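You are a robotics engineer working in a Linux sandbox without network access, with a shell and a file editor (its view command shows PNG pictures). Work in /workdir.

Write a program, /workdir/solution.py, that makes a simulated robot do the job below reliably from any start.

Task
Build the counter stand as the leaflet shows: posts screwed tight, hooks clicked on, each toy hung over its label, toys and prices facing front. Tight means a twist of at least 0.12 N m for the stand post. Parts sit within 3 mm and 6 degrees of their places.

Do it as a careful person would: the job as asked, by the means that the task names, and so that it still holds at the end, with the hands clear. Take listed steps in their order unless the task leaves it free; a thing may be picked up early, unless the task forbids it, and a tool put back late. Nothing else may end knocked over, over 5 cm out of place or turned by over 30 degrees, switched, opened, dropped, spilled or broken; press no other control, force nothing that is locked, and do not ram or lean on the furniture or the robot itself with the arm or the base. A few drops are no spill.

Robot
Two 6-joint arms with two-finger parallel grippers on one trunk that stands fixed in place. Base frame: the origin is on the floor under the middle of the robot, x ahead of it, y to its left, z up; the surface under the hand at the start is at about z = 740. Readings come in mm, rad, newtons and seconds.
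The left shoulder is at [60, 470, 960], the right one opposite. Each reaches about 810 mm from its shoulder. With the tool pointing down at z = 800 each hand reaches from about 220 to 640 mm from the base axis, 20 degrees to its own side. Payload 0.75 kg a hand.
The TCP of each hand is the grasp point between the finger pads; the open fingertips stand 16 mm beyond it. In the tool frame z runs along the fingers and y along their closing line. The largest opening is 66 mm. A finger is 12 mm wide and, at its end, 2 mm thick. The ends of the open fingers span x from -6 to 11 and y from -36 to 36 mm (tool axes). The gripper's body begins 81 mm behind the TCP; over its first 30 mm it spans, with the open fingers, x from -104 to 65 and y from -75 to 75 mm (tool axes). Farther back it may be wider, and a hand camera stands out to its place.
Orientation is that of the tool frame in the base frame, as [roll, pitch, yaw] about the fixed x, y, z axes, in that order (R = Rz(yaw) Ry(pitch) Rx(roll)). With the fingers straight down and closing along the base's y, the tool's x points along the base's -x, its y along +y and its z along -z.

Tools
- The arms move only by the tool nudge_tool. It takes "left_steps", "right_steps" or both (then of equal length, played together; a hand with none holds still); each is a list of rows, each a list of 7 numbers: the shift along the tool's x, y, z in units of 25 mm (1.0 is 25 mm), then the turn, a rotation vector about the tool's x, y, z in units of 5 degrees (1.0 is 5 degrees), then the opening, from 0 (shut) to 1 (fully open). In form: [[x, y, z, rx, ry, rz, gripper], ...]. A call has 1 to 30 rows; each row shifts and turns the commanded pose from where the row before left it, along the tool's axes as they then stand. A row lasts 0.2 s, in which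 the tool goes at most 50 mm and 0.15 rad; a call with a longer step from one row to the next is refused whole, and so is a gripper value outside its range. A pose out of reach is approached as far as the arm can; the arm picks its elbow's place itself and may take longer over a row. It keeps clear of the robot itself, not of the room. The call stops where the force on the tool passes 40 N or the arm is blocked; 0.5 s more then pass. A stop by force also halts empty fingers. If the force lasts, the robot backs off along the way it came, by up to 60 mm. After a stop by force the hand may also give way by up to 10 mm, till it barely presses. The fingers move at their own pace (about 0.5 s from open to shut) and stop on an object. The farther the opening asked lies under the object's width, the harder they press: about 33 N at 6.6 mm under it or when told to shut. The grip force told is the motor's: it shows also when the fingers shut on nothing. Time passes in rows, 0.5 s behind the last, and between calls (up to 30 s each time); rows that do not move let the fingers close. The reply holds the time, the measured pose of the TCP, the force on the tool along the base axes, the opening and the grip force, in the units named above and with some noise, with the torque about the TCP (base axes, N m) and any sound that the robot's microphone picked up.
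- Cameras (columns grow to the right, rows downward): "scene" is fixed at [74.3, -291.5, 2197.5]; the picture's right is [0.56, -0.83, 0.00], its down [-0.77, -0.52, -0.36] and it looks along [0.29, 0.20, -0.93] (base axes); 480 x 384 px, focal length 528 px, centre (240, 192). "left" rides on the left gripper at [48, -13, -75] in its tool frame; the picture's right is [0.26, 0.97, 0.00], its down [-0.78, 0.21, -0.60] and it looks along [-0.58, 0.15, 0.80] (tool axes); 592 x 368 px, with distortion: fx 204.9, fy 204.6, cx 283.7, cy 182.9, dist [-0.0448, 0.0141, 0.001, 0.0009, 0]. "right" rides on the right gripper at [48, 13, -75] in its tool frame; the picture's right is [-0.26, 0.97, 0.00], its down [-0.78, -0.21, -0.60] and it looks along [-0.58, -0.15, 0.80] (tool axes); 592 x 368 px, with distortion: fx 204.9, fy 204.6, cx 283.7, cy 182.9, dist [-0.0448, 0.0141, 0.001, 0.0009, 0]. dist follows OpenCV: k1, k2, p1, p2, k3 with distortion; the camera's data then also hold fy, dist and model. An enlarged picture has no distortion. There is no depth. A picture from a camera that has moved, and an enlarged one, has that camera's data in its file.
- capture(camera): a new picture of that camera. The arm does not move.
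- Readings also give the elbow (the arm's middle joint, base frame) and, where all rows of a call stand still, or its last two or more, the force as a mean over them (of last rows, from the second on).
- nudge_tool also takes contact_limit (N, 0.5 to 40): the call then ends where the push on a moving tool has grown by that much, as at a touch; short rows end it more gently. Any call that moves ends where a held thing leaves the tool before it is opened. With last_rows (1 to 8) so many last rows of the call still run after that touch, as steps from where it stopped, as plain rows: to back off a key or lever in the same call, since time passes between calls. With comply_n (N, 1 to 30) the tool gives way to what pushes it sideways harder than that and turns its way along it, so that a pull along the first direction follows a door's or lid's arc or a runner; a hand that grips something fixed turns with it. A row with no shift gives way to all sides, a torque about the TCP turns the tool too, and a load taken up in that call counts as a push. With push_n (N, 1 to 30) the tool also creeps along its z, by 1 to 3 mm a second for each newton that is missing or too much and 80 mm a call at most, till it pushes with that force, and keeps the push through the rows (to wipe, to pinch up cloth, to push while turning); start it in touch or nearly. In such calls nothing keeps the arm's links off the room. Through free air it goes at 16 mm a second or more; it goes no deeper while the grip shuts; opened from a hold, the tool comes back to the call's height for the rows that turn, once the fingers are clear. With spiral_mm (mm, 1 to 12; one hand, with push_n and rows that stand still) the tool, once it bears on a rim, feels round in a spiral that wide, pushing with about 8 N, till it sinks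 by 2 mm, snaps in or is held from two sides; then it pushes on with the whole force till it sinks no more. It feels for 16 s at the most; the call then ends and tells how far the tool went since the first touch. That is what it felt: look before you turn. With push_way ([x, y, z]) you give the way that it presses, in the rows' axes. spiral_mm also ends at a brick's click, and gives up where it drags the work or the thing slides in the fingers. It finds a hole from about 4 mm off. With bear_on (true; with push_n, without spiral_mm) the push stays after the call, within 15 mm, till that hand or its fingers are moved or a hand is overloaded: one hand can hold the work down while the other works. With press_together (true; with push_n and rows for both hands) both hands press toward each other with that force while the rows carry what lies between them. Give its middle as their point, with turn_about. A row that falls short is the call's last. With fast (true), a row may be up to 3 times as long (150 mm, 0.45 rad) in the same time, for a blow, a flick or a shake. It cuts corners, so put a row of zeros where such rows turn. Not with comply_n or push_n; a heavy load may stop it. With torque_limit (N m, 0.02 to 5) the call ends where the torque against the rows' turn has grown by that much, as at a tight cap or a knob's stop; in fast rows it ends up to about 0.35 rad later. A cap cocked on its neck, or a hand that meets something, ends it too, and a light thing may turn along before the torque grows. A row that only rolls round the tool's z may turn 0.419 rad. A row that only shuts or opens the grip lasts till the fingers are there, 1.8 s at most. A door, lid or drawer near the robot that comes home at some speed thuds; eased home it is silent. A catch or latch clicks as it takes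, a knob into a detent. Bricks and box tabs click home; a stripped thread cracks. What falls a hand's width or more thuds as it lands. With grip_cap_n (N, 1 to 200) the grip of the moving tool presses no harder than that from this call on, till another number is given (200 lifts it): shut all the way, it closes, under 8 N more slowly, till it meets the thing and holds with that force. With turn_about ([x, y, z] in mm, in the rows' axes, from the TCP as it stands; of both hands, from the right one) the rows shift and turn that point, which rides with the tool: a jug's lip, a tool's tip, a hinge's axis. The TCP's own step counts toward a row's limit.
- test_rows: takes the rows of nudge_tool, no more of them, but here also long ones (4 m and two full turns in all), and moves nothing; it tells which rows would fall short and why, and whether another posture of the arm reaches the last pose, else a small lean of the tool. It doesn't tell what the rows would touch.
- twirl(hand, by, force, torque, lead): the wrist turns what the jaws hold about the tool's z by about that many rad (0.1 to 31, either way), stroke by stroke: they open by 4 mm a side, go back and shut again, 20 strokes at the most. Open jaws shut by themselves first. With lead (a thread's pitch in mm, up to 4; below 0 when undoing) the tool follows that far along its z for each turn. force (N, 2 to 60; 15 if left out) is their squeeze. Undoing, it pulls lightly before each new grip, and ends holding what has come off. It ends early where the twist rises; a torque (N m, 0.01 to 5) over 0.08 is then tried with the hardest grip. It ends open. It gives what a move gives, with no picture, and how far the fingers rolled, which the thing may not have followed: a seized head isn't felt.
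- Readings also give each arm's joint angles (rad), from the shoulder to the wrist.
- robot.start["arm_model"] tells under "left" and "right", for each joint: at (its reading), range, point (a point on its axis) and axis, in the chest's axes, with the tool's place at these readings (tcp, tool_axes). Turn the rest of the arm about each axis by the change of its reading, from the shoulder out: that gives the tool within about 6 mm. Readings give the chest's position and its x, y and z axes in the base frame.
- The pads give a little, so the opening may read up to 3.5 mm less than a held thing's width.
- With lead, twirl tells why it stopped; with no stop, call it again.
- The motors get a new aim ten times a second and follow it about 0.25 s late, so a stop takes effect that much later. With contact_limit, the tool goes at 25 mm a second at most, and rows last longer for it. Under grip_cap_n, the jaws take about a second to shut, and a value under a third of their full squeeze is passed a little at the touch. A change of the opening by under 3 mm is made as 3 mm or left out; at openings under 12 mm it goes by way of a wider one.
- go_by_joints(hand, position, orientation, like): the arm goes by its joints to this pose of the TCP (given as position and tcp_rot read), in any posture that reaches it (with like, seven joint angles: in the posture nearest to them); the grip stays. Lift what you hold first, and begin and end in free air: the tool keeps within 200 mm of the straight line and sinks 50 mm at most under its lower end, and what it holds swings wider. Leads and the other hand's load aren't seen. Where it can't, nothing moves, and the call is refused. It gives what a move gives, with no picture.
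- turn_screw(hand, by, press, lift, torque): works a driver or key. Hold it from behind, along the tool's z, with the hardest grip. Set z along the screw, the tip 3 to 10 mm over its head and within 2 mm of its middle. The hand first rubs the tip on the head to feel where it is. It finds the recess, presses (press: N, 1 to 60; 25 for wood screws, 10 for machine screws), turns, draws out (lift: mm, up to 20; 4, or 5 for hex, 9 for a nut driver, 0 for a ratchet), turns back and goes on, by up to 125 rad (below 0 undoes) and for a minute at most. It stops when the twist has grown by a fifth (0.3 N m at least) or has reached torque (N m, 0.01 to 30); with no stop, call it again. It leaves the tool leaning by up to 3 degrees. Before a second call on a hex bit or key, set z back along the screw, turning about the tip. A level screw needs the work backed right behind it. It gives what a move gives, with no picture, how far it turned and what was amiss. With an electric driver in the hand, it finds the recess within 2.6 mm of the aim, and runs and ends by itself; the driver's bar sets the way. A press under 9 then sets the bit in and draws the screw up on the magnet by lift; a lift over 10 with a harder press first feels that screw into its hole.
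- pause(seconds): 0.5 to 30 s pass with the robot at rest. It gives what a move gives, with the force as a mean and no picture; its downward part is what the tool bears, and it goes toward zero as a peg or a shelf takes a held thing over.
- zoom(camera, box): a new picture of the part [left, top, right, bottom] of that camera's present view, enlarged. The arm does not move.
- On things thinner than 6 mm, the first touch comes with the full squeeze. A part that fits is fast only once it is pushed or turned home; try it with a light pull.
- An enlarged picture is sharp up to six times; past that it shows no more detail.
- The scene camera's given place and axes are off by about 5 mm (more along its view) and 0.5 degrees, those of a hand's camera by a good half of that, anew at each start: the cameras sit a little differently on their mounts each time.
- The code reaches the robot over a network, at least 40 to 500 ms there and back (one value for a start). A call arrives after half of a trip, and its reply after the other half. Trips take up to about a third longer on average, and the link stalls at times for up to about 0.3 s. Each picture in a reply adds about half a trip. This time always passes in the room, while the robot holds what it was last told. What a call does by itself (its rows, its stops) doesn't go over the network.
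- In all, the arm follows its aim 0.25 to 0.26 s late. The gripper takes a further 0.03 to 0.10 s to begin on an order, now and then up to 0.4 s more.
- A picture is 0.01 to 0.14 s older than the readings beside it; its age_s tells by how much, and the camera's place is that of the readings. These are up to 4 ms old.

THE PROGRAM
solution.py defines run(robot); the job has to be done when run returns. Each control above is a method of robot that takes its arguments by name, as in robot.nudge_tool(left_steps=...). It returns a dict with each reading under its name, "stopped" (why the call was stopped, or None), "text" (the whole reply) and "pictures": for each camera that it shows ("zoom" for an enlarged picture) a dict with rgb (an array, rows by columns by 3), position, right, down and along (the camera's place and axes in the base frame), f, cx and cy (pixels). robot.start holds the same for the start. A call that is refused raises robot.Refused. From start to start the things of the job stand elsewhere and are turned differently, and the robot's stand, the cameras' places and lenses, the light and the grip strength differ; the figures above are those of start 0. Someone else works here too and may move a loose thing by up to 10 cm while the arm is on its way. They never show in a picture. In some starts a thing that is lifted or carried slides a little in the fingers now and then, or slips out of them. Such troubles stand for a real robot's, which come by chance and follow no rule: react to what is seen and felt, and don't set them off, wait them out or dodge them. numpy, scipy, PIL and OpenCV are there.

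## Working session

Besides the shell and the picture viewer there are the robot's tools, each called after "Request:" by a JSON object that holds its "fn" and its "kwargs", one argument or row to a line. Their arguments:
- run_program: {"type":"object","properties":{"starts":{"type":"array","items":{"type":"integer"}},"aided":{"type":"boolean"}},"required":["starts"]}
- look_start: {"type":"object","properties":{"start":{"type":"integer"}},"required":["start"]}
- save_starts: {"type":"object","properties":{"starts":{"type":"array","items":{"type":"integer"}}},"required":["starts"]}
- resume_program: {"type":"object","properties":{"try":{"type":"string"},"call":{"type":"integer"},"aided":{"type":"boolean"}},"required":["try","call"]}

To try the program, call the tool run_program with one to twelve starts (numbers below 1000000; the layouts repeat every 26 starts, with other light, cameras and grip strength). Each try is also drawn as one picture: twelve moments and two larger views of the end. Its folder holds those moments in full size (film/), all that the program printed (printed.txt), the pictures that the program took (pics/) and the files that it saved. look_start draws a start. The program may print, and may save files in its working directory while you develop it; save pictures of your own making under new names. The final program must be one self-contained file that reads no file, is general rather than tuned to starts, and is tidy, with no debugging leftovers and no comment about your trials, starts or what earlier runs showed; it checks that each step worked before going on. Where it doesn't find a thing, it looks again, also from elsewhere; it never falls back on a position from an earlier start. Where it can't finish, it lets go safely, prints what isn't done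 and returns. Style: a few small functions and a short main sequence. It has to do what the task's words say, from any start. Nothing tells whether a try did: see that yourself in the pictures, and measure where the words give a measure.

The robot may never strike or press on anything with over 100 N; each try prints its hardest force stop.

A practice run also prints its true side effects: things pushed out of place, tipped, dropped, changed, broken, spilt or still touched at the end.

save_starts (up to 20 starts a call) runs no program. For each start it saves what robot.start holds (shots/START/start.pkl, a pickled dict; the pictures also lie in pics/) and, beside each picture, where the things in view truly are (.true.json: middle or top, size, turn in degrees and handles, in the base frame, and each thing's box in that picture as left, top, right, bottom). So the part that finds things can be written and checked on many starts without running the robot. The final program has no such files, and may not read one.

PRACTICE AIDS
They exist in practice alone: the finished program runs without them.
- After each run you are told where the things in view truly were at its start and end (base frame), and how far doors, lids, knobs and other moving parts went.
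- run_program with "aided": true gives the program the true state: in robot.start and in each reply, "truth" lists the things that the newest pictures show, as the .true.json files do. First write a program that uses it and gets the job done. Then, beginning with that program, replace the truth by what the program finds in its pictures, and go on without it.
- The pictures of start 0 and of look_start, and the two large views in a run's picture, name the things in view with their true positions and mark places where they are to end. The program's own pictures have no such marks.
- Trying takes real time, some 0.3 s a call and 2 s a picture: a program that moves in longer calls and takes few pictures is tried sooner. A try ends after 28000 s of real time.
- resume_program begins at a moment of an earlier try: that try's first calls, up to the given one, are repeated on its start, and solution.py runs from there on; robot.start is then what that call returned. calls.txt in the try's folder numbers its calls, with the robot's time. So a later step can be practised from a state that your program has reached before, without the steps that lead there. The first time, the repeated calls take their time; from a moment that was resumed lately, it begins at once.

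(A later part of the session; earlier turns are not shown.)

```bash
cd /workdir && cat src/30_belief* src/40_vision* src/45_print*
```

```text
# ----------------------------------------------------------------------------------------- where things are believed

class Belief:
    """One Kalman filter over the small errors of all frames."""

    def __init__(self):
        self.frames, self.cov = [], np.zeros((0, 0))

    def update(self, jacobian, weight, pull):
        """Takes in a measurement of `jacobian @ errors`, given as an information matrix and vector."""
        shared = self.cov @ jacobian.T
        gain = shared @ inv(np.eye(6) + weight @ jacobian @ shared)
        self.cov -= gain @ weight @ shared.T
        self.cov = (self.cov + self.cov.T) / 2
        for frame, step in zip(self.frames, screw((gain @ pull).reshape(-1, 6))):
            frame.local = frame.local @ step


class Frame:
    """A pose that hangs on a parent frame (None: the room) by an uncertain transform and a known joint."""

    def __init__(self, belief, parent, local, cov):
        self.belief, self.parent, self.local, self.joint = belief, parent, local, np.eye(4)
        self.rows = slice(len(belief.cov), len(belief.cov) + 6)
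        belief.frames.append(self)
        belief.cov = np.pad(belief.cov, (0, 6))
        self.loosen(cov)

    @property
    def pose(self):
        return (self.parent.pose @ self.local if self.parent else self.local) @ self.joint

    def jacobian(self):
        result = self.parent.jacobian() if self.parent else np.zeros((6, len(self.belief.cov)))
        result[:, self.rows] = adjoint(self.pose @ self.joint.T)
        return result

    def seen_from(self, other):
        """The pose in the other frame, its covariance in its own axes, and its Jacobian by all errors."""
        own = self.pose
        jacobian = adjoint(inv(own)) @ (self.jacobian() - (other.jacobian() if other else 0))
        return inv(other.pose) @ own if other else own, jacobian @ self.belief.cov @ jacobian.T, jacobian

    def loosen(self, cov, axes=None):
        """Adds uncertainty, given in the frame's own axes or in those of a pose in the room."""
        change = np.eye(6) if axes is None else adjoint(inv(self.pose) @ axes)
        self.belief.cov[self.rows, self.rows] += change @ cov @ change.T

    def fade(self, kept):
        self.belief.cov[self.rows] *= kept
        self.belief.cov[:, self.rows] *= kept

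    def put(self, parent, local, cov, axes=None):
        """Forgets all about this frame and starts anew."""
        self.parent, self.local = parent, local
        self.fade(0)
        self.loosen(cov, axes)

    def relabel(self, turn):
        """Turns the frame's own axes."""
        change, cov, self.local = adjoint(inv(turn)), self.belief.cov, self.local @ turn
        cov[self.rows] = change @ cov[self.rows]
        cov[:, self.rows] = cov[:, self.rows] @ change.T

    def hang_on(self, parent):
        """Makes the frame move with another one from now on."""
        self.local, cov, jacobian = self.seen_from(parent)
        self.parent, shared = parent, jacobian @ self.belief.cov
        shared[:, self.rows] = cov
        self.belief.cov[self.rows], self.belief.cov[:, self.rows] = shared, shared.T


class Body(Frame):
    """A thing on the table. It counts as an obstacle only while it is `known` where it is."""
    spread, propped, looks = 12.0, 0.0, np.zeros((4, 1))

    def __init__(self, belief, name, shape):
        super().__init__(belief, None, np.eye(4), scatter(0, 0))
        self.name, self.shape, self.known = name, shape, False

    @property
    def middle(self):
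        return apply(self.pose, self.shape.middle)

    def read_print(self, picture, placed, screens):
        """Takes in what is printed on the body, where that matters."""

    def doubt(self, placed, eye):
        """Covariance, in its own axes, of a pose at which the body was glimpsed resting on the table."""
        middle, slant = apply(placed, self.shape.middle), self.propped / self.shape.radius / DEG
        cov = scatter((self.spread, self.spread, 0.1), (slant + 0.03, slant + 0.03, 4 / self.shape.radius / DEG))
        cov[:3, :3] += np.outer(unit(eye - middle), unit(eye - middle)) * self.propped ** 2
        change = adjoint(inv(placed) @ pose(middle))
        return change @ cov @ change.T
# ------------------------------------------------------------------------------------- fitting outlines to pictures

DIRECTIONS = 8
LIGHT = ((np.arange(256) / 255) ** 2.2).astype("f4")


def camera_pose(data):
    left, _, right = np.linalg.svd(np.array([data["right"], data["down"], data["along"]]).T)
    return np.r_[np.c_[left @ right, data["position"]], [[0, 0, 0, 1]]]


def edge_maps(rgb):
    """For each of some directions, how surely (0 to 255) an edge runs that way near each pixel."""
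    tone = cv2.GaussianBlur(np.sqrt(rgb.astype("f4") + 10) * 20, (0, 0), 0.9)
    dx, dy = cv2.Sobel(tone, -1, 1, 0, scale=1 / 8), cv2.Sobel(tone, -1, 0, 1, scale=1 / 8)
    xx, xy, yy = (cv2.transform(product, np.ones((1, 3))) for product in (dx * dx, dx * dy, dy * dy))
    sure, maps = 255 * (xx + yy) / (xx + yy + 9), []
    for angle in np.arange(DIRECTIONS, dtype="f4") * np.pi / DIRECTIONS:
        share = (xx * np.sin(angle) ** 2 - xy * np.sin(2 * angle) + yy * np.cos(angle) ** 2) / (xx + yy + 1e-3)
        response = (sure * np.square(np.square(share))).astype("u1")
        maps.append(cv2.GaussianBlur(cv2.dilate(response, np.ones((3, 3), "u1")), (0, 0), 1))
    return np.array(maps)


def windows_on(maps, reach):
    """For each pixel of the edge maps, and for some beyond their border, the square that reaches so far round it."""
    side = 2 * reach + 1
    return sliding_window_view(np.pad(maps, [(0, 0), (side, side), (side, side)], "edge"), (side, side), axis=(1, 2))


@dataclass
class Fit:
    """A pose in the camera, the share of the outline that shows there, and the pose's information matrix."""
    pose: np.ndarray
    share: float
    weight: np.ndarray
    surprise: float
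    merit: float


class Picture:
    """An enlarged picture, which is free of distortion."""

    def __init__(self, data):
        self.rgb, self.focal, self.centre = data["rgb"], data["f"], np.array([data["cx"], data["cy"]]) - 0.5
        self.size = np.array(self.rgb.shape[1::-1])
        self.light, self.maps = cv2.GaussianBlur(LIGHT[self.rgb], (0, 0), 0.6), {}

    def project(self, points):
        return points[..., :2] / points[..., 2:].clip(1) * self.focal + self.centre

    def holds(self, points):
        pixels = self.project(points)
        return (points[:, 2] > 35) & (pixels > 3).all(1) & (pixels < self.size - 4).all(1)

    def light_at(self, pixels):
        return cv2.remap(self.light, pixels.astype("f4"), None, cv2.INTER_CUBIC, borderMode=cv2.BORDER_REPLICATE)

    def flow(self, placed, points):
        """How the pixels of a body's points move with a twist of the body."""
        seen = apply(placed, points)
        shift = (placed[:2, :3] - (seen[:, :2] / seen[:, 2:])[..., None] * placed[2, :3]) / seen[:, 2:, None]
        return self.focal * np.concatenate([shift, np.cross(points[:, None], shift)], -1)

    def outline(self, shape, placed, screens, count):
        """At most `count` points of a shape's outline that lie in the picture and behind none of the screens."""
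        points, ways = shape.outline(inv(placed)[:3, 3], 4 * count)
        kept = np.flatnonzero(self.holds(apply(placed, points)))
        kept = kept[::1 + len(kept) // (2 * count)]
        kept = kept[~hidden(apply(placed, points[kept]), np.zeros(3), screens)]
        kept = kept[np.linspace(0, len(kept) - 1, min(count, len(kept))).astype(int)]
        return points[kept], ways[kept]

    def nearest_edges(self, pixels, normals, reach):
        """How far along each normal the likeliest edge lies, and how sure (0 to 1) it is."""
        offsets = np.arange(-reach - 1, reach + 1.1, 0.5)
        lanes = [self.light_at((pixels + side * normals[:, ::-1] * [1, -1])[:, None]
                               + normals[:, None] * offsets[:, None]) for side in (-1.5, 0, 1.5)]
        light = sum(lanes) / 3
        slope = norm(light[:, 2:] - light[:, :-2], axis=2)
        before, peak, after = slope[:, :-2], slope[:, 1:-1], slope[:, 2:]
        across = peak - norm(lanes[2] - lanes[0], axis=2)[:, 2:-2] / 3
        contrast = across.clip(0) * 116 / (light[:, 2:-2].mean(2).clip(0) + 0.003) ** 0.545
        sure = ((peak > before) & (peak >= after) & (contrast > 2.5)) * contrast / (contrast + 12)
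        best = np.arange(len(pixels)), (sure * np.exp(-(offsets[2:-2] / reach) ** 2)).argmax(1)
        exact = offsets[2:-2] + ((before - after) / np.minimum(before + after - 2 * peak, -1e-6)).clip(-1, 1) / 4
        return exact[best], sure[best]

    def edges(self, scale):
        if scale not in self.maps:
            small = cv2.resize(self.rgb, None, fx=1 / scale, fy=1 / scale, interpolation=cv2.INTER_AREA)
            self.maps[scale] = edge_maps(small)
        return self.maps[scale]

    def directions(self, placed, points, ways):
        x, y = (self.project(apply(placed, points + ways)) - self.project(apply(placed, points))).T
        return np.rint(np.arctan2(y, x) * DIRECTIONS / np.pi).astype(int) % DIRECTIONS

    def slide(self, windows, scale, placed, *probes):
        """The best (score, pose) that comes of sliding a body about; each probe is some of its points and their maps."""
        scores, reach, placed = 1.0, windows.shape[-1] // 2, placed.copy()
        for points, maps in probes:
            cells = ((self.project(apply(placed, points)) + 0.5) // scale).astype(int) + reach + 1
            columns, rows = cells.clip(0, np.subtract(windows.shape[2:0:-1], 1)).T
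            scores *= windows[maps, rows, columns].sum(0, dtype="u2") / np.float32(255 * len(points) + 1)
        _, score, _, spot = cv2.minMaxLoc(scores)
        placed[:2, 3] += (np.array(spot) - reach) * scale * apply(placed, probes[0][0])[:, 2].mean() / self.focal
        return score, placed

    def search(self, shape, placed, cov, screens, count):
        """Tries poses round the given one, each at all shifts near by. Returns (score, pose) of the best few."""
        points, ways = self.outline(shape, placed, screens, 100)
        if len(points) < 15:
            return []
        flow = self.flow(placed, points)
        warp = flow - flow.mean(0)
        wander = 2 * np.sqrt(np.linalg.eigvalsh(flow.mean(0) @ cov @ flow.mean(0).T)[-1]) + 3
        scale = int(np.clip(max(np.sqrt((warp @ cov * warp).sum() / len(warp)) / 3, wander / 16) + 0.5, 1, 6))
        windows = windows_on(self.edges(scale), min(int(wander / scale) + 1, 24))
        draws = RANDOM.multivariate_normal(np.zeros(6), cov, count, check_valid="ignore")
        tried = placed @ screw(draws * np.linspace(0, 2, count)[:, None] ** 0.5)
        results = [self.slide(windows, scale, trial, (points, self.directions(trial, points, ways))) for trial in tried]
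        return self.distinct(results, points, 2 * scale)

    def distinct(self, results, points, apart):
        """The best three of some (score, pose) whose points lie so many pixels apart."""
        results = sorted(results, key=lambda result: -result[0])
        pixels, kept = [self.project(apply(placed, points)) for _, placed in results], []
        for k, (score, _) in enumerate(results):
            if len(kept) < 3 and score > 0.85 * results[0][0] and all(
                    norm(pixels[k] - pixels[other], axis=1).mean() > apart for other in kept):
                kept.append(k)
        return [results[k] for k in kept]

    def refine(self, shape, placed, expected, cov, screens):
        """Pulls an outline that lies nearly right onto the picture's edges."""
        points, ways = self.outline(shape, placed, screens, 220)
        if len(points) < 25:
            return Fit(placed, 0, 0 * cov, 0, -1)
        stiffness, scale = inv(cov), self.focal / apply(placed, points)[:, 2].mean()
        blur = np.hypot(0.4, 0.15 * scale)
        for reach in (5, 4, 3, 2, 2):
            pixels = self.project(apply(placed, points))
            normals = unit(self.project(apply(placed, points + 0.1 * ways)) - pixels)[:, ::-1] * [1, -1]
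            offsets, sure = self.nearest_edges(pixels, normals, reach)
            flow = np.einsum("ij,ijk->ik", normals, self.flow(placed, points))
            error, left = twist_of(inv(expected) @ placed), offsets
            for _ in range(4):
                trust = sure / (1 + (left / max(reach / 3, blur)) ** 2) * 30 / len(points) / blur ** 2
                weight = flow.T * trust @ flow
                step = np.linalg.solve(weight + stiffness, flow.T @ (trust * offsets) - stiffness @ error)
                left = offsets - flow @ step
            placed = placed @ screw(step)
        error = twist_of(inv(expected) @ placed)
        share = np.mean(np.minimum(3 * sure, 1) / (1 + (left / (2 * blur)) ** 4))
        gaps, surprise = norm(np.diff(pixels, axis=0), axis=1), error @ stiffness @ error
        length = gaps.clip(0, 3 * np.median(gaps)).sum() / (6 * shape.radius * scale)
        return Fit(placed, share, weight, surprise, (share - 0.25) * length - 0.012 * surprise)

    def fit(self, shape, expected, cov, screens):
        """The likeliest pose of a shape, given where it is expected in the camera and how surely."""
        found, corners = [(0, expected)], box(*zip(shape.low, shape.high))
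        flow = self.flow(expected, corners[apply(expected, corners)[:, 2] > 35])
        warp = flow - flow.sum(0) / max(len(flow), 1)
        rounds = 1 + np.digitize((warp @ cov * warp).sum() / 8, [4 ** 2, 14 ** 2, 50 ** 2])
        for k in range(rounds):
            found = self.distinct([result for _, placed in found for result in
                                   self.search(shape, placed, cov / 8 ** k, screens, 30 if k else 30 * rounds)],
                                  corners, 3)
        fits = [self.refine(shape, placed, expected, cov, screens) for _, placed in found + [(0, expected)]]
        return max(fits, key=lambda fit: fit.merit)


def hidden(points, eye, screens, grown=0.8):
    """Which points lie behind one of the screens (shape, pose) for the eye."""
    result = np.zeros(len(points), bool)
    rays = unit(points - eye)
    for shape, placed in screens:
        middle = apply(placed, shape.middle) - eye
        near = ~result & (middle @ middle - (rays @ middle).clip(0) ** 2 < (shape.radius + grown) ** 2)
        if near.any():
            back = inv(placed)
            result[near] = shape.hides(apply(back, points[near]), apply(back, eye), grown)
    return result
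# ------------------------------------------------------------------------------------------- reading what is printed

TOYS = [("MONKEY", 25, 27), ("BOUNCY BALLS", 27.5, 107), ("SPIN TOPS", 26.5, 58), ("LITTLE FISH", 26.5, 170)]


def ink_of(shape, *lines):
    """The ink on a shape's broad face, at 2 pixels a mm. Each line is (words, left, right, top, bottom)."""
    face = np.zeros((2 * (shape.high - shape.low))[::-2].round().astype(int), "f4")
    for words, *bounds in lines:
        ink = cv2.putText(np.zeros((90, 700), "u1"), words, (10, 65), cv2.FONT_HERSHEY_SIMPLEX, 2, 255, 7)
        x, y, width, height = cv2.boundingRect(ink)
        left, right, top, bottom = np.rint(np.multiply(bounds, [2, 2, -2, -2]) + 2 * shape.high[[0, 0, 2, 2]]).astype(int)
        face[top:bottom, left:right] = cv2.resize(ink[y:y + height, x:x + width], (right - left, bottom - top),
                                                  interpolation=cv2.INTER_AREA)
    return cv2.GaussianBlur(face, (0, 0), 1.2)


def face_in(picture, shape, placed, screens):
    """A straight view of the broad face that a shape turns to the camera, and a mask of what shows of it."""
    xs, zs = (np.arange(shape.high[k] - 0.25, shape.low[k], -0.5) for k in (0, 2))
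    side = np.sign(inv(placed)[1, 3])
    points = apply(placed, box(zs, [side * shape.high[1]], side * xs)[:, ::-1])
    shows = (picture.holds(points) & ~hidden(points, np.zeros(3), screens, 2)).reshape(len(zs), -1)
    pixels = picture.project(points).astype("f4").reshape(len(zs), -1, 2)
    return cv2.remap(picture.rgb, pixels, None, cv2.INTER_CUBIC), np.pad(shows[6:-6, 6:-6], 6)


def agreement(rgb, shows, ink):
    """How well (-1 to 1) the fine dark strokes on a face agree with the ink that is expected there."""
    grey = rgb[..., 1].astype("f4") + 5
    dark = cv2.GaussianBlur(1 - grey / cv2.morphologyEx(grey, cv2.MORPH_CLOSE, np.ones((11, 11))), (0, 0), 1)
    return unit(dark[shows] - dark[shows].mean()) @ unit(ink[shows] - ink[shows].mean()) if shows.sum() > 150 else 0


CARD_INKS = [ink_of(CARD, (title, -26.5, 26.5, 33.5, bottom), ("I" * 24, -15.5, 17, -16.5, -31), ("3+", -29, -20.5, -38.5, -47.5))
             for title, bottom, _ in TOYS]
PRICE_INK = ink_of(PRICE, ("9", -17.5, -8.5, 16.5, 6.5), ("90", -7, 2, 12.5, 7))


def read_card(rgb, shows, front):
    """How much a face looks like each toy's card: the front by its colour, the back by its title and bar code."""
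    if front:
        hue, saturation, _ = cv2.cvtColor(rgb, cv2.COLOR_RGB2HSV)[shows].T.astype(int)
        return np.array([np.sum((abs(hue - toy[2]) < 8) & (saturation > 85)) for toy in TOYS]) / (len(hue) + 200) - 0.1
    rows = np.arange(len(rgb))[:, None]
    return np.array([agreement(rgb, shows & (rows > 46) & (rows < 57), ink) + agreement(rgb, shows & (rows > 130), ink)
                     for ink in CARD_INKS]) / 2


def read_price(rgb, shows, front):
    """How much a face looks like a price holder's printed front, or like its blank back."""
    printed = agreement(rgb, shows, PRICE_INK)
    return np.array([printed if front else 0.7 - max(printed, 0.35)])
```

```bash
cd /workdir && cat src/50_arm*
```

```text
# ------------------------------------------------------------------------------------------------------- the arms

AXES = [2, 1, 1, 2, 1, 2]
LINKS = pose([(0, 0, 0), (0, 0, 0), (59.55, 0, 300), (0, 0, 300), (0, 0, 0), (0, 0, 0), (0, 0, 199.7)])
SPINS = np.pad(np.cross(np.eye(3), np.eye(3)[AXES, None]), [(0, 0), (0, 1), (0, 1)])
LOWEST, HIGHEST = np.array([-2.4, -1.5, 0.55, -3.0, 0.22, -3.0]), np.array([2.4, 1.2, 2.85, 3.0, 2.15, 3.0])
STIFFNESS = np.array([43, 265, 227, 78, 37, 10.4]) * 1000
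WEIGHTS = [(1, 7.8, (20, 0, 200)), (2, 4.9, (0, 0, 100)), (3, 3.9, (0, 0, -50)), (5, 6.9, (-9, 0, 91))]
CAMERA_PLACES = {"left": (48.2, -13.0, -74.8), "right": (48.05, 12.55, -75.4)}
WOBBLE = scatter(0.45, 0.08)
WIDEST = 66.0


def bends(joints):
    joints = joints[..., None, None]
    return np.eye(4) + np.sin(joints) * SPINS + (1 - np.cos(joints)) * (SPINS @ SPINS)


def chain(links, joints):
    """The poses of the six links and of the tool."""
    turns, poses = bends(joints), [np.eye(4)]
    for k in range(6):
        poses.append(poses[-1] @ links[k] @ turns[..., k, :, :])
    return poses[1:] + [poses[-1] @ links[6]]


def joints_for(tool):
    """Joint angles of an ideal arm, elbow up and wrist bent forward, for a tool pose given from its shoulder."""
    x, y, z = np.moveaxis(tool[..., :3, 3] - LINKS[6, 2, 3] * tool[..., :3, 2], -1, 0)
    upper, fore, crook = norm(LINKS[2, :3, 3]), LINKS[3, 2, 3], np.arctan2(LINKS[2, 0, 3], LINKS[2, 2, 3])
    elbow = np.arccos(np.clip((x * x + y * y + z * z - upper ** 2 - fore ** 2) / (2 * upper * fore), -1, 1))
    lean = np.arctan2(np.hypot(x, y), z) - np.arctan2(fore * np.sin(elbow), upper + fore * np.cos(elbow))
    joints = np.stack([np.arctan2(y, x), lean - crook, elbow + crook, 0 * x, 0 * x, 0 * x], -1)
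    rest = chain(LINKS, joints)[2][..., :3, :3].swapaxes(-1, -2) @ tool[..., :3, :3]
    joints[..., 3] = np.arctan2(rest[..., 1, 2], rest[..., 0, 2])
    joints[..., 4] = np.arccos(rest[..., 2, 2].clip(-1, 1))
    joints[..., 5] = np.arctan2(rest[..., 2, 1], -rest[..., 2, 0])
    return joints


def levers(links, point):
    """The joints' torques for a unit force at a point and for a unit torque."""
    axes = np.stack([link[..., :3, axis] for link, axis in zip(links, AXES)], -2)
    return np.cross(axes, point[..., None, :] - np.stack([link[..., :3, 3] for link in links[:6]], -2)), axes


def leeway(joints):
    return np.minimum(joints - LOWEST, HIGHEST - joints).min(-1)


def finger_balls():
    depths, *sides = np.array([(-z, *xs, *ys) for z, xs, ys in FINGER_SECTIONS]).T
    balls, z = [], 14.0
    while z > -75:
        left, right, inner, outer = (np.interp(-z, depths, side) for side in sides)
        r = (outer - inner) / 2
        balls += [(x, inner + r, z, r)
                  for x in np.linspace(left + 0.7 * r, right - 0.7 * r, 2 + int((right - left) / (2 * r + 3)))]
        z -= r + 2
    return np.vstack([balls, np.multiply(balls, [1, -1, 1, 1])])


FINGER_BALLS = finger_balls()
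PALM_BALLS = np.array([*((x, y, -92, 19) for x in (-18, 8) for y in range(-63, 64, 21)),
                       *((x, y, z, 20) for x, z in [(51, -85), (45, -105), (-90, -106), (-90, -122), (-60, -108)]
                         for y in both(13)), *((-8, 0, z, 40) for z in (-125, -160, -200))], float)


def hand_balls(width):
    fingers = FINGER_BALLS + np.sign(FINGER_BALLS) * [0, 0.5, 0, 0] * np.asarray(width)[..., None, None]
    return np.concatenate([fingers, 0 * fingers[..., :1, :] + PALM_BALLS], -2)


def hand_shapes(tool, width):
    return [(PALM, tool)] + [(finger, tool @ pose(y * Y)) for finger, y in zip(FINGERS, both(width / 2))]


def moved(transform, balls):
    centres = apply(transform, balls[..., :3])
    return np.concatenate([centres, 0 * centres[..., :1] + balls[..., 3:]], -1)


def clearance(balls, obstacles, enough=30.0):
    """For each set of balls, its least distance from the obstacles (shape, pose), but no more than `enough`."""
    flat = balls.reshape(-1, 4)
    gaps, columns = np.full(len(flat), enough), flat.T.copy()
    reach = columns[3] + enough
    for shape, placed in obstacles:
        axes = placed[:3, :3]
        middle, half = axes @ shape.middle + placed[:3, 3], abs(axes) @ (shape.high - shape.middle)
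        near = np.flatnonzero(abs(columns[2] - middle[2]) < reach + half[2])
        for k in (1, 0):
            near = near[abs(columns[k, near] - middle[k]) < reach[near] + half[k]]
        if len(near):
            found = shape.distance((flat[near, :3] - placed[:3, 3]) @ axes) - flat[near, 3]
            gaps[near] = np.minimum(gaps[near], found)
    return gaps.reshape(balls.shape[:-1]).min(-1)


class Camera(Frame):
    def __init__(self, belief, name, data, arm=None):
        self.name, self.arm, self.told = name, arm, camera_pose(data)
        self.focal, self.centre = data["f"], np.array([data["cx"], data["cy"]])
        self.size = np.array(data["rgb"].shape[1::-1])
        if arm:
            self.told = pose(CAMERA_PLACES[name], turn_of(inv(arm.tool.pose) @ self.told))
        super().__init__(belief, arm and arm.tool, self.told, scatter(2.5, 0.3) if arm else scatter((5, 5, 10), 0.5))

    def covers(self, point):
        x, y, z = apply(inv(self.pose), point)
        return (np.abs([x, y]) * self.focal < 0.65 * self.size * z).all()


class Arm:
    """An arm whose true geometry is learnt from pictures, and whose sag and stiction are learnt as it moves."""

    def __init__(self, world, side):
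        self.world, self.side, self.sign = world, side, 1 if side == "left" else -1
        self.shoulder = pose((60, 470 * self.sign, 960))
        self.links = [Frame(world.belief, None, self.shoulder, scatter(7, (0.4, 0.4, 1)))]
        for link, axis, offset in zip(LINKS[1:], AXES[1:], (0.7, 0.7, 3, 3, 3)):
            cov = scatter(1, 0.2 + offset * np.eye(3)[axis])
            self.links.append(Frame(world.belief, self.links[-1], link, cov))
        self.tool = Frame(world.belief, self.links[-1], LINKS[6], WOBBLE)
        self.tips = Body(world.belief, "fingertips", FINGERTIPS)
        self.tips.put(self.tool, np.eye(4), scatter(0.1, 0.2))
        self.read(world.robot.start)
        self.camera = Camera(world.belief, side, world.robot.start["pictures"][side], self)
        self.aim, self.astray, self.goal = self.reading, True, self.joints
        self.opening, self.held = WIDEST, None
        self.give = np.array([[0, -1.5, -1, 0, 0, 0], [0, -2.4, -2.7, -13, -7, 0], [4.5, 11, 6.7, 2, 2, 5]]).T / 1000
        self.give_cov = np.eye(3) * (abs(self.give[:, None]) / 4 + [0.002, 0, 0]) ** 2

    def read(self, reply):
        turn = Rotation.from_euler("xyz", reply[self.side + "_tcp_rot"]).as_rotvec()
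        self.reading, self.width = pose(reply[self.side + "_position"], turn), reply[self.side + "_width"]
        self.moment, self.squeeze = reply[self.side + "_moment"], reply[self.side + "_gripper_force"]
        self.force = np.array(reply[self.side + "_wrist_force"])  # DEV
        self.bend_to(self.reading)

    def bend_to(self, reading):
        self.joints = joints_for(inv(self.shoulder) @ reading)
        for link, bend in zip(self.links, bends(self.joints)):
            link.joint = bend

    @property
    def other(self):
        return next(arm for arm in self.world.arms if arm is not self)

    def poses(self, joints):
        return chain([frame.local for frame in (*self.links, self.tool)], joints)

    def solve(self, tool):
        """Joint angles for true tool poses; those out of reach come out with no leeway."""
        back = inv(self.links[0].local)
        joints = ideal = joints_for(back @ tool)
        for _ in range(3):
            joints = (joints + ideal - joints_for(back @ self.poses(joints)[6]) + np.pi) % (2 * np.pi) - np.pi
        return np.where(leeway(ideal)[..., None] > -0.12, joints, ideal)

    def shapes(self, joints=None, width=None):
        links = self.poses(self.joints if joints is None else joints)
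        hand = hand_shapes(links[6], self.width if width is None else width)
        return [(UPPER_ARM, links[1]), (FOREARM, links[3])] + hand

    def room(self, joints, obstacles, width=None, load=None):
        """How far the arm, and the balls of a load in its tool, stay from the obstacles and from the arm itself."""
        links = self.poses(joints)
        hand = moved(links[6], hand_balls(self.width if width is None else width))
        if load is not None:
            hand = np.concatenate([moved(links[6], load), hand], -2)
        fore = moved(links[3], np.array([(0, 0, z, 40) for z in range(-300, 0, 50)]))
        inside = (hand[..., :-3, :3] - links[3][..., None, :3, 3]) @ links[3][..., :3, :3] - FOREARM.middle
        own = (abs(inside) - FOREARM.high + FOREARM.middle).max(-1) - hand[..., :-3, 3] + 20
        return np.minimum(clearance(np.concatenate([hand, fore], -2), obstacles), own.min(-1))

    def effort(self, steps, obstacles, widths, least=0.8):
        """How awkward it is for the tool to pass through these poses in turn; infinite where it cannot."""
        joints = self.solve(np.array(steps))
        ease, swing = leeway(joints).min(0), abs(np.diff(joints, axis=0)).max((0, -1))
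        able, gaps = (ease > 0) & (swing < 0.9), np.zeros(ease.shape)
        if able.any():
            gaps[able] = self.room(joints[:, able], obstacles, np.broadcast_to(widths, able.shape)[able]).min(0)
        costs = 3 * np.exp(-ease.clip(0) / 0.2) + swing + 4 * np.exp((least - gaps.clip(least)) / 3)
        return np.where(able & (gaps > least), costs, np.inf)

    def load(self):
        return moved(self.held.local, self.held.kind.balls) if self.held else None

    def give_terms(self, joints, ways):
        links = chain(LINKS, joints)
        gravity = sum(-weight * levers(links, apply(links[k], point))[0][..., 2] * (np.arange(6) <= k)
                      for k, weight, point in WEIGHTS) / 1000
        return np.stack(np.broadcast_arrays(1.0, gravity, ways), -1)

    def command(self, joints, ways=0.0):
        """What the motors have to be told for joints that move these ways to get to these angles."""
        return joints + (self.give * self.give_terms(joints, ways)).sum(-1)

    def aim_for(self, commands):
        return self.shoulder @ chain(LINKS, commands)[6]

    def play(self, commands, **options):
        aims = [self.aim]
        for aim in self.aim_for(commands):
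            aims.extend(line(aims[-1], aim, 49)[1:])
        steps = inv(aims[:-1]) @ np.array(aims[1:])
        rows = np.c_[steps[:, :3, 3] / 25, turn_of(steps) / (5 * DEG), np.full(len(steps), self.opening / WIDEST)]
        for some in np.array_split(rows, 1 + (len(rows) - 1) // 30):
            self.send(some.tolist(), **options)
        self.aim = aims[-1]

    def send(self, rows, **options):
        reply = self.world.call("nudge_tool", **{self.side + "_steps": rows}, **options)
        if reply["stopped"]:
            self.aim, self.astray, self.goal = self.reading, True, self.joints
            raise Mishap(reply["stopped"])
        if "out of reach" in reply["text"]:
            self.aim, self.astray, self.goal = self.aim_for(self.command(self.joints)), True, self.joints
            raise Mishap(f"the {self.side} arm fell short")

    def grip(self, opening, **options):
        self.opening = float(np.clip(opening, 0, WIDEST))
        self.send([[0.0] * 6 + [self.opening / WIDEST]], **options)

    def open_to(self, opening):
        if abs(opening - self.opening) > 1:
            self.grip(opening)

    def follow(self, path, pace=40.0, push=0.0, free=True, **options):
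        """Goes along a path of joint angles at `pace` mm a row. `push` is added to the motors' aims at its end."""
        path = np.vstack([np.linspace(a, b, 16) for a, b in itertools.pairwise(path)])
        tools = chain(LINKS, path)[6]
        steps = twist_of(inv(tools[:-1]) @ tools[1:])
        lengths = np.max([norm(steps[:, :3], axis=1), 330 * norm(steps[:, 3:], axis=1),
                          200 * abs(np.diff(path, axis=0)).max(1)], 0) + 1e-6
        gone = np.cumsum(lengths) - lengths / 2
        rows = np.r_[0, np.cumsum(lengths / np.minimum(pace, 10 + np.minimum(gone, gone[-1] - gone)))]
        times = np.linspace(0, rows[-1], 2 + int(rows[-1]))
        joints = np.array([np.interp(times, rows, column) for column in path.T]).T
        ways = np.tanh(np.diff(joints, axis=0) / 0.0003)
        commands = self.command(np.vstack([joints, joints[[-1] * 3]]), np.vstack([ways[0], ways, ways[[-1, -1]], 0 * ways[0]]))
        commands[-4:] += push
        self.play(commands, **options)
        self.goal = joints[-1]
        self.arrive(norm(joints[-1] - joints[0]), ways[-1], free)

    def arrive(self, distance, ways, free):
        """Forgets what held only for the last posture, and learns from where the joints came to rest."""
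        kept = np.exp(-distance / 0.8)
        self.tool.local = LINKS[6] @ screw(kept * twist_of(inv(LINKS[6]) @ self.tool.local))
        self.tool.fade(kept)
        self.tool.loosen((1 - kept ** 2) * WOBBLE)
        self.give_cov[:, 0, 0] += (1 - kept ** 2) * 0.0015 ** 2 + 0.0004 ** 2
        if free:
            terms = self.give_terms(self.goal, ways)
            shared = (self.give_cov @ terms[..., None])[..., 0]
            gain = shared * (abs(ways) > 0.8)[:, None] / ((shared * terms).sum(1) + 0.0025 ** 2)[:, None]
            self.give += gain * (self.goal - self.joints).clip(-0.02, 0.02)[:, None]
            self.give_cov -= gain[..., None] * shared[:, None]

    def glide(self, tool, pace=12.0, **options):
        """Moves the tool along a straight line."""
        path = self.solve(line(self.tool.pose, tool, 10))
        if leeway(path).min() < -0.03 or abs(np.diff(path, axis=0)).max() > 0.5:
            raise NoWay(f"the {self.side} arm cannot follow a straight line here")
        self.follow(path, pace, **options)

    def settle(self, tool, point=(0, 0, 0), within=1.2):
        """Brings the tool, in free air, to a pose near by, until the given point of it is there."""
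        for _ in range(5):
            miss = inv(tool) @ self.tool.pose
            if norm(apply(miss, point) - point, axis=-1).max() < within and norm(turn_of(miss)) < within / 120:
                return
            self.glide(tool)
            within *= 1.1

    def route(self, goal):
        """A short clear path of joint angles to the goal, found on a road map that grows as needed."""
        obstacles, load = self.world.obstacles(self), self.load()
        ends = np.array([self.joints, goal])
        tools, gaps = self.poses(ends)[6], self.room(ends, obstacles, load=load)

        def is_clear(joints):
            away = norm(self.poses(joints)[6][:, None, :3, 3] - tools[:, :3, 3], axis=2)
            needed = np.minimum(np.minimum(gaps - 1, 0.7 * gaps) + 0.2 * (away - 30).clip(0), 25).min(1)
            return self.room(joints, obstacles, load=load) > needed

        nodes, checked = ends, {}
        for spread in (0, 0.5, 1, 1, 1.5, 2, 3):
            shifts = RANDOM.normal(0, 50 * spread, (10, 1, 3)) + np.linspace(40, 220, 10)[:, None, None] * Z
            between = ends[0] + RANDOM.random((12, 1)) * (ends[1] - ends[0]) - [0, 0.4 * spread, 0, 0, 0, 0]
            lifted = pose(shifts[::1 if spread else 3]) @ tools
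            new = np.vstack([self.solve(np.vstack([*lifted, tools @ pose((-25 - 25 * spread) * Z)])),
                             between + RANDOM.normal(0, 0.3 * spread, between.shape)][:2 if spread else 1])
            new = new[leeway(new) > 0]
            nodes = np.vstack([nodes, new[is_clear(new)]]) if len(new) else nodes
            lengths = norm((nodes[:, None] - nodes) * [600, 600, 450, 200, 250, 150], axis=2) + 30
            for _ in range(60):
                for edge in [edge for edge in checked if not checked[edge]]:
                    lengths[edge] = lengths[edge[::-1]] = 0
                before, way = dijkstra(lengths, indices=1, return_predecessors=True)[1], [0]
                while before[way[-1]] >= 0:
                    way.append(before[way[-1]])
                if len(way) == 1:
                    break
                for a, b in itertools.pairwise(way):
                    if (a, b) not in checked:
                        checked[a, b] = is_clear(np.linspace(nodes[a], nodes[b], int(lengths[a, b] / 22) + 3)).all()
                    if not checked[a, b]:
                        break
                else:
                    return nodes[way]
        raise NoWay(f"no clear way for the {self.side} arm")

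    def park(self):
        goal = self.solve(facing((40, 250 * self.sign, 1120), -Z, self.sign * X))
        if abs(goal - self.joints).max() > 0.1:
            self.travel(goal)

    def duck(self, eye, spots):
        """If the arm hides many of the spots from the eye, takes it to a place over the trunk where it hides few."""
        if hidden(spots, eye, self.shapes()).mean() > 0.05:
            postures = RANDOM.uniform(LOWEST + 0.05, HIGHEST - 0.05, (3000, 6)) * [1, 1, 1, 0, 1, 0]
            x, y = self.poses(postures)[6][:, :2, 3].T
            postures = postures[(abs(x) < 200) & (abs(y) < 600)]
            self.travel(min([self.joints, *postures[self.room(postures, self.world.obstacles(self)) > 29]],
                            key=lambda joints: hidden(spots, eye, self.shapes(joints)).sum()))

    def travel(self, goal):
        """Goes through free air to the given joint angles."""
        if self.astray:
            command = self.command(self.joints)
            self.aim, self.astray = self.aim_for(command), False
            like = np.insert(command * np.where(np.equal(AXES, 2), -self.sign, 1), 2, 0)
            self.world.call("go_by_joints", hand=self.side, position=self.aim[:3, 3].tolist(), like=like.tolist(),
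                            orientation=Rotation.from_matrix(self.aim[:3, :3]).as_euler("xyz").tolist())
        self.follow(self.route(goal))
```

```bash
cd /workdir && cat src/60_world* src/65_survey*
```

```text
# ------------------------------------------------------------------------------------------------------- the world

class World:
    """The robot and all that is known about the table."""

    def __init__(self, robot):
        self.robot, self.belief, self.heard = robot, Belief(), ""
        self.base, self.parts, self.bodies, self.wanted = None, [], [], set()
        self.arms = [Arm(self, side) for side in ("left", "right")]
        self.scene = Camera(self.belief, "scene", robot.start["pictures"]["scene"])

    def call(self, control, **arguments):
        try:
            reply = getattr(self.robot, control)(**arguments)
        except self.robot.Refused as refusal:
            raise Mishap(str(refusal)) from refusal
        if "left_position" in reply:
            self.heard += reply["text"]
            for arm in self.arms:
                arm.read(reply)
        return reply

    @property
    def stand(self):
        """The base and the parts that sit on it."""
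        return [self.base, *(part for part in self.parts if part.parent is part.host)]

    def things(self, *without):
        return [(body.shape, body.pose) for body in self.bodies if body.known and body not in without]

    def obstacles(self, arm, *without, alone=False):
        fixed = [(shape, np.eye(4)) for shape in (TABLE_TOP, *TRUNK, *WALLS)] + self.things(arm.held, *without)
        if heights := [body.shape.high[2] - body.shape.low[2] for body in self.wanted if not body.known]:
            fixed.append((UNEXPLORED, pose(max(heights) * Z)))
        return fixed if alone else fixed + arm.other.shapes()

    def screens(self, camera, *without):
        arms = [part for arm in self.arms for part in arm.shapes() if arm is not camera.arm or part[0] is not PALM]
        return [(shape, np.eye(4)) for shape in TRUNK] + self.things(*without) + arms

    def snap(self, camera, centre, radius):
        """An enlarged picture of what lies within `radius` of `centre`."""
        seen = apply(inv(camera.pose), centre)
        depth = max(seen[2], 10)
        share = np.clip(radius * camera.focal * norm(seen) / depth ** 2 / camera.size[1], 1 / 12, 1 / 2)
        half = camera.size * share
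        return self.zoom(camera, np.clip(seen[:2] / depth * camera.focal + camera.centre, half, camera.size - half), half)

    def zoom(self, camera, pixel, half):
        data = self.call("zoom", camera=camera.name, box=np.r_[pixel - half, pixel + half].tolist())["pictures"]["zoom"]
        if camera.arm:
            camera.arm.bend_to(camera_pose(data) @ inv(camera.told))
        return Picture(data)

    def match(self, camera, picture, body):
        """Fits a body to a fresh picture. Returns the fit, what may hide the body, and the news for the filter."""
        expected, cov, jacobian = body.seen_from(camera)
        about, back = adjoint(pose(body.shape.middle)), inv(camera.pose)
        cov = 1.5 * cov + about @ scatter(0.7, 0.25) @ about.T
        screens = [(KNUCKLES, body.pose)] if body.shape is FINGERTIPS else self.screens(camera, body)
        screens = [(shape, back @ placed) for shape, placed in screens]
        fit = picture.fit(body.shape, expected, cov, screens)
        return fit, screens, (jacobian, fit.weight, (fit.weight + inv(cov)) @ twist_of(inv(expected) @ fit.pose))

    def measure(self, camera, picture, body, least=0.5):
        """Takes in a body's pose and returns how much of its outline shows; 0 if it is not where it should be."""
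        fit, screens, news = self.match(camera, picture, body)
        if fit.share < least or fit.surprise > 30:
            return 0
        self.belief.update(*news)
        body.read_print(picture, fit.pose, screens)
        return fit.share

    def look(self, camera, centre, radius, *bodies):
        picture = self.snap(camera, centre, radius)
        return [self.measure(camera, picture, body) for body in bodies]

    def glimpse(self, body):
        """Whether any camera, from where it is, sees the body where it should be."""
        cameras = [camera for camera in (self.scene, *(arm.camera for arm in self.arms)) if camera.covers(body.middle)]
        return any(self.measure(camera, self.snap(camera, body.middle, body.shape.radius + 20), body, 0.58)
                   for camera in cameras)

    def holder(self, part):
        return next((arm for arm in self.arms if arm.held is part), None)

    def free_arm(self, place):
        """The empty arm that is nearest to a place."""
        return min(self.arms, key=lambda arm: (arm.held is not None, norm(arm.shoulder[:3, 3] - place)))

    def lookouts(self, arm, spots, wanted, distance):
        """Yields joint angles at which an arm's camera sees the spots, from about that direction and distance."""
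        centre, count = spots.mean(0), 2000
        ways = unit(unit(wanted) + RANDOM.normal(0, 1, (count, 3)) * RANDOM.random((count, 1)))
        distances = distance * np.exp(RANDOM.normal(0.15, 0.35, count))
        eyes, aside = centre + ways * distances[:, None], RANDOM.normal(-0.38 * X, (0.06, 0.13, 0), (count, 3))
        cameras = facing(eyes, -ways, RANDOM.normal(0, 1, (count, 3))) @ pose(turn=aside)
        joints = arm.solve(cameras @ inv(arm.camera.local))
        costs = 3 * norm(ways - unit(wanted), axis=1) + 2 * abs(np.log(distances / distance))
        order = np.argsort(costs + 0.4 * norm(joints - arm.joints, axis=1))
        order, obstacles = order[leeway(joints[order]) > 0.05], self.obstacles(arm)
        screens = [part for part in obstacles if part[0].distance(apply(inv(part[1]), spots)).min() > 7]
        for some in map(np.array, itertools.batched(order, 20)):
            for k in some[arm.room(joints[some], obstacles, WIDEST) > 28]:
                if hidden(spots, eyes[k], screens).mean() < 0.25:
                    yield joints[k]

    def view(self, arm, spots, wanted, distance):
        for joints in itertools.islice(self.lookouts(arm, np.atleast_2d(spots), wanted, distance), 3):
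            with contextlib.suppress(NoWay):
                arm.travel(joints)
                return arm.open_to(WIDEST)
        raise NoWay(f"the {arm.side} camera finds no place to look from")
# -------------------------------------------------------------------------------------------- searching the table

WORKPLACE = (200, -580), (830, 700)


def tiles(low, high, side):
    """The middles of tiles, at most so wide, that cover a stretch of the table."""
    return box(*(np.linspace(a, b, 1 + 2 * int(np.ceil((b - a) / side)))[1::2] for a, b in zip(low, high)), [TABLE])


class PlanView(Picture):
    """A stretch of the table as a camera would see it looking straight down, stitched at 1 mm a pixel."""

    def __init__(self, world, camera, low, high):
        self.pose, self.stretch = facing(camera.pose[:3, 3], -Z, -X), (low, high)
        low, high = np.subtract(low, (50, 130)), np.add(high, 130)
        size = (high - low)[::-1].astype(int)
        on_table = np.array([[0, -1, high[0]], [-1, 0, high[1]], [0, 0, TABLE], [0, 0, 1]])
        total = np.zeros((*size[::-1], 4), "f4")
        for spot in filter(camera.covers, tiles(low, high, 320)):
            picture = world.snap(camera, spot, 230)
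            weight = np.outer(*(np.hanning(count) for count in picture.size[::-1]))[..., None] ** 2
            lens = np.r_[np.c_[np.eye(2) * picture.focal, picture.centre], [Z]]
            total += cv2.warpPerspective(np.dstack([picture.rgb * weight, weight]).astype("f4"),
                                         lens @ inv(camera.pose)[:3] @ on_table, size,
                                         flags=cv2.WARP_INVERSE_MAP | cv2.INTER_LINEAR)
        x, y, z = np.r_[high, TABLE] - self.pose[:3, 3]
        super().__init__({"rgb": (total[..., :3] / (total[..., 3:] + 1e-20)).astype("u1"), "f": -z, "cx": y + 0.5,
                          "cy": x + 0.5})
        colour = np.log(cv2.GaussianBlur(self.rgb.astype("f4"), (0, 0), 0.8) + 8)
        self.taken = self.covered(world.screens(camera, *world.bodies)) | (total[..., 3] == 0)
        self.learn_colours(colour - colour.mean(2, keepdims=True))
        for thing in world.things():
            self.explain(*thing)

    def learn_colours(self, chroma):
        """Takes the commonest colour for the table's, and what lies beyond the table for hidden."""
        sample = RANDOM.choice(chroma[~self.taken], 1000)
        alike = norm(sample[:, None] - sample, axis=2) < 0.05
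        self.tint = 1.41 * norm(chroma - sample[alike[alike.sum(1).argmax()]].mean(0), axis=2)
        table = cv2.erode((self.tint < 0.09).astype("u1"), np.ones((7, 7)))
        self.taken |= cv2.fillConvexPoly(table, cv2.convexHull(cv2.findNonZero(table)), 1) == 0

    def covered(self, screens):
        """Which pixels the screens (shape, pose in the room) take up."""
        pixels = np.dstack(np.meshgrid(*((np.arange(n // 4) + 0.5) * n / (n // 4) - 0.5 for n in self.size)))
        points = apply(self.pose, np.insert(np.vstack(pixels) - self.centre, 2, self.focal, 1))
        mask = hidden(points, self.pose[:3, 3], screens, 4).reshape(pixels.shape[:2])
        return cv2.resize(mask.astype("f4"), self.size) > 0.4

    def likeness(self, shape):
        return (0.5 + np.minimum(self.tint - shape.tint[0], shape.tint[1] - self.tint) / 0.08).clip(0, 1)

    def explain(self, shape, placed):
        """Marks the pixels of a known thing, but not pale things that lie on a rack."""
        covered = self.covered([(shape, placed)])
        inner = cv2.erode(covered.astype("u1"), np.ones((17, 17))) * (shape in RACKS)
        self.taken |= covered & (self.tint > np.where(inner, WARM[0], PALE[0]))

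    def evidence(self, shape, scale):
        """The edge maps, followed by a map of what may be the shape and one of what may be something else."""
        inside = 255 * self.likeness(shape)
        layers = np.dstack([inside, 255 - inside, 0 * inside]).astype("u1")
        layers[self.taken] = 110, 230, 255
        layers = cv2.resize(layers, None, fx=1 / scale, fy=1 / scale, interpolation=cv2.INTER_AREA)
        inside, outside, _ = cv2.split(cv2.dilate(layers, np.ones((3, 3))))
        return np.r_[np.where(layers[..., 2] > 200, self.edges(scale) // 2 + 60, self.edges(scale)), [inside, outside]]

    def rate(self, windows, scale, shape, placed):
        """(score, pose) by the edges on a shape's outline and the colours on both sides of it."""
        eye = inv(placed)[:3, 3]
        points, ways = shape.outline(eye, 130 if scale > 1 else 250)
        beside = points + unit(np.cross(ways, points - eye)) * np.resize([-6, 1.4, 6, -1.4], (len(points), 1))
        on = shape.hides(2 * beside - eye, eye, 0)
        score, placed = self.slide(windows, scale, placed, (points, self.directions(placed, points, ways)),
                                   (beside[on], -2), (beside[~on], -1))
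        return score * min(0.45 + 2 * on.mean(), 1), placed

    def proposals(self, shape):
        """(score, pose in the view) of the shape in each way that it can rest, at its best place in each tile."""
        scale, results = int(np.clip(shape.radius / 40, 2, 6)), []
        maps = self.evidence(shape, scale)
        for rest in shape.rests:
            corners = apply(rest, np.vstack(shape.ends))
            side = np.clip(7 * scale * (self.focal / corners[:, 2].max() - 1), 50, 220)
            circle = 2 * np.pi / (len(shape.turns) if rest[2, 2] > 0.99 else 1)
            yaws = np.arange(0, circle, 2.5 * scale / norm(corners[:, :2], axis=1).max())
            windows = windows_on(maps, int(side / 2 / scale) + 2)
            results += [self.rate(windows, scale, shape, placed) for placed in
                        np.vstack(inv(self.pose) @ pose(tiles(*self.stretch, side), yaws[:, None, None] * Z) @ rest)]
        return sorted(results, key=lambda result: -result[0])

    def candidates(self, body, things, least):
        """Yields, for one place after another, the poses in which a body like this one may lie there."""
        shape, eye, back = body.shape, self.pose[:3, 3], inv(self.pose)
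        left = [(1, back @ placed @ slot) for rack, placed in things for slot in STOWED.get((rack, shape), ())]
        left += self.proposals(shape)
        screens = [(CARD, back @ pose(6 * Z) @ placed) for thing, placed in things if thing is CARD]
        for _ in range(20):
            if not left or left[0][0] < least:
                return
            places = self.project(apply(np.array([placed for _, placed in left]), shape.middle))
            near, best, poses = norm(places - places[0], axis=1) < shape.radius / 2.5, left[0][0], []
            for score, placed in itertools.compress(left, near):
                if score > 0.8 * best and len(poses) < 6 and all(shape.mismatch(placed, other) > 0.4 for other in poses):
                    poses.append(placed)
            stowed = best == 1
            left = left[1:] if stowed else list(itertools.compress(left, ~near))
            for _ in range(0 if stowed else 2):
                poses = [self.fit(shape, placed, body.doubt(self.pose @ placed, eye), screens).pose for placed in poses]
            windows = windows_on(self.evidence(shape, 1), 5 if stowed else 1)
            scores = [self.rate(windows, 1, shape, placed)[0] for placed in poses]
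            note('CAND', body.name, round(best, 2), np.round(scores, 2), apply(self.pose @ poses[0], shape.middle).round())  # DEV
            if max(scores) > (0.25 if stowed else least):
                yield [self.pose @ poses[k] for k in np.argsort(scores)[::-1]]


def confirm(world, body, poses, eye):
    """Looks closely, from two sides, whether a body lies in one of these poses."""
    shape, centre = body.shape, apply(poses[0], body.shape.middle)
    arm = world.free_arm(centre)
    arm.other.park()

    def merit(placed):
        body.put(None, placed, body.doubt(placed, eye))
        return world.match(arm.camera, picture, body)[0].merit

    body.looks, placed, shares = Body.looks, poses[0], []
    homeward, across = unit((arm.shoulder[:3, 3] - centre) * [1, 1, 0]), -arm.sign * Y
    while np.count_nonzero(shares) < 2:
        normal = placed[:3, np.argmin(shape.high - shape.low)]
        across = -across if abs(normal[2]) > 0.8 else -np.sign(normal @ across) * unit(normal * [1, 1, 0])
        spots = (centre + apply(placed, box(*zip(shape.low, shape.high)))) / 2
        world.view(arm, spots, 0.4 * homeward + 1.4 * across + 2 * Z + normal[2] * normal, 150 + shape.radius)
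        picture = world.snap(arm.camera, centre, shape.radius + 30)
        if not shares:
            placed = max(poses, key=merit) if len(poses) > 1 else placed
            body.put(None, placed, body.doubt(placed, eye))
        shares.append(world.measure(arm.camera, picture, body, 0.62 if shape is PRICE else 0.5))
        if shares.count(0) > len(shares) / 2:
            return False
    printed = {CARD: body.looks.any(), PRICE: body.looks.max() > 0.55 or sum(shares) > 1.5}.get(shape, True)
    twin = any(other.known and other.shape is shape and norm(other.middle - body.middle) < 8 for other in world.bodies)
    return printed and not twin and apply(body.pose, np.vstack(shape.ends))[:, 2].min() > TABLE - 10


def clear_view(world):
    """Takes the arms out of the scene camera's view of the table."""
    for arm in world.arms:
        arm.park()
    for arm in world.arms:
        with contextlib.suppress(NoWay):
            arm.duck(world.scene.pose[:3, 3], tiles(*WORKPLACE, 50))


def plan_views(world, near):
    """Yields views of the table: the scene camera's, and then those of the hands, beginning near a place."""
    clear_view(world)
    yield PlanView(world, world.scene, *WORKPLACE)
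    for spot in sorted(tiles(*WORKPLACE, 330), key=lambda spot: norm(spot - near)):
        arm = world.free_arm(spot)
        arm.other.park()
        with contextlib.suppress(NoWay):
            world.view(arm, spot, (-0.3, 0, 1), 430)
            yield PlanView(world, arm.camera, spot[:2] - 190, spot[:2] + 190)


def spot_in(world, view, bodies, least):
    """Looks in a plan view for some bodies of the same shape."""
    for poses in view.candidates(bodies[0], world.things(), least):
        with contextlib.suppress(NoWay):
            bodies[0].known = confirm(world, bodies[0], poses, view.pose[:3, 3])
        note('CONFIRM', bodies[0].name, bodies[0].known, bodies[0].middle)  # DEV
        if bodies[0].known:
            view.explain(bodies[0].shape, bodies.pop(0).pose)
        if not bodies:
            return


def find(world, bodies):
    """Searches the table for the bodies. Till they are found, the hands keep higher than they may stand."""
    for body in bodies:
        body.known = False
    world.wanted.update(bodies)
    try:
        for view in plan_views(world, bodies[0].middle):
            keep_plan(world, view)  # DEV
            for least, shape in itertools.product((0.53, 0.34), dict.fromkeys(body.shape for body in bodies)):
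                if missing := [body for body in bodies if body.shape is shape and not body.known]:
                    spot_in(world, view, missing, least - 0.15 if shape in (LEAFLET, BAR, *RACKS) else least)
            if all(body.known for body in bodies):
                return True
        return False
    finally:
        world.wanted -= set(bodies)


def locate_base(world):
    world.base.loosen(scatter((3, 3, 0), (0, 0, 1)))
    if not (world.base.known and world.glimpse(world.base) or find(world, [world.base])):
        raise Mishap("the base is nowhere to be seen")


def calibrate(world, distance, ways):
    """Lets each hand look at the base from these directions, and at its own fingertips."""
    base = world.base
    for arm in world.arms:
        arm.other.park()
        for way in ways:
            with contextlib.suppress(NoWay):
                world.view(arm, apply(base.pose, box(both(100), both(40), [30])), np.multiply(way, [1, arm.sign, 1]), distance)
                world.look(arm.camera, base.middle, 70 + 0.4 * distance, base)
        world.measure(arm.camera, world.snap(arm.camera, arm.tool.pose[:3, 3], 45), arm.tips, 0.4)
    clear_view(world)
    world.look(world.scene, base.middle, 220, base)
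```

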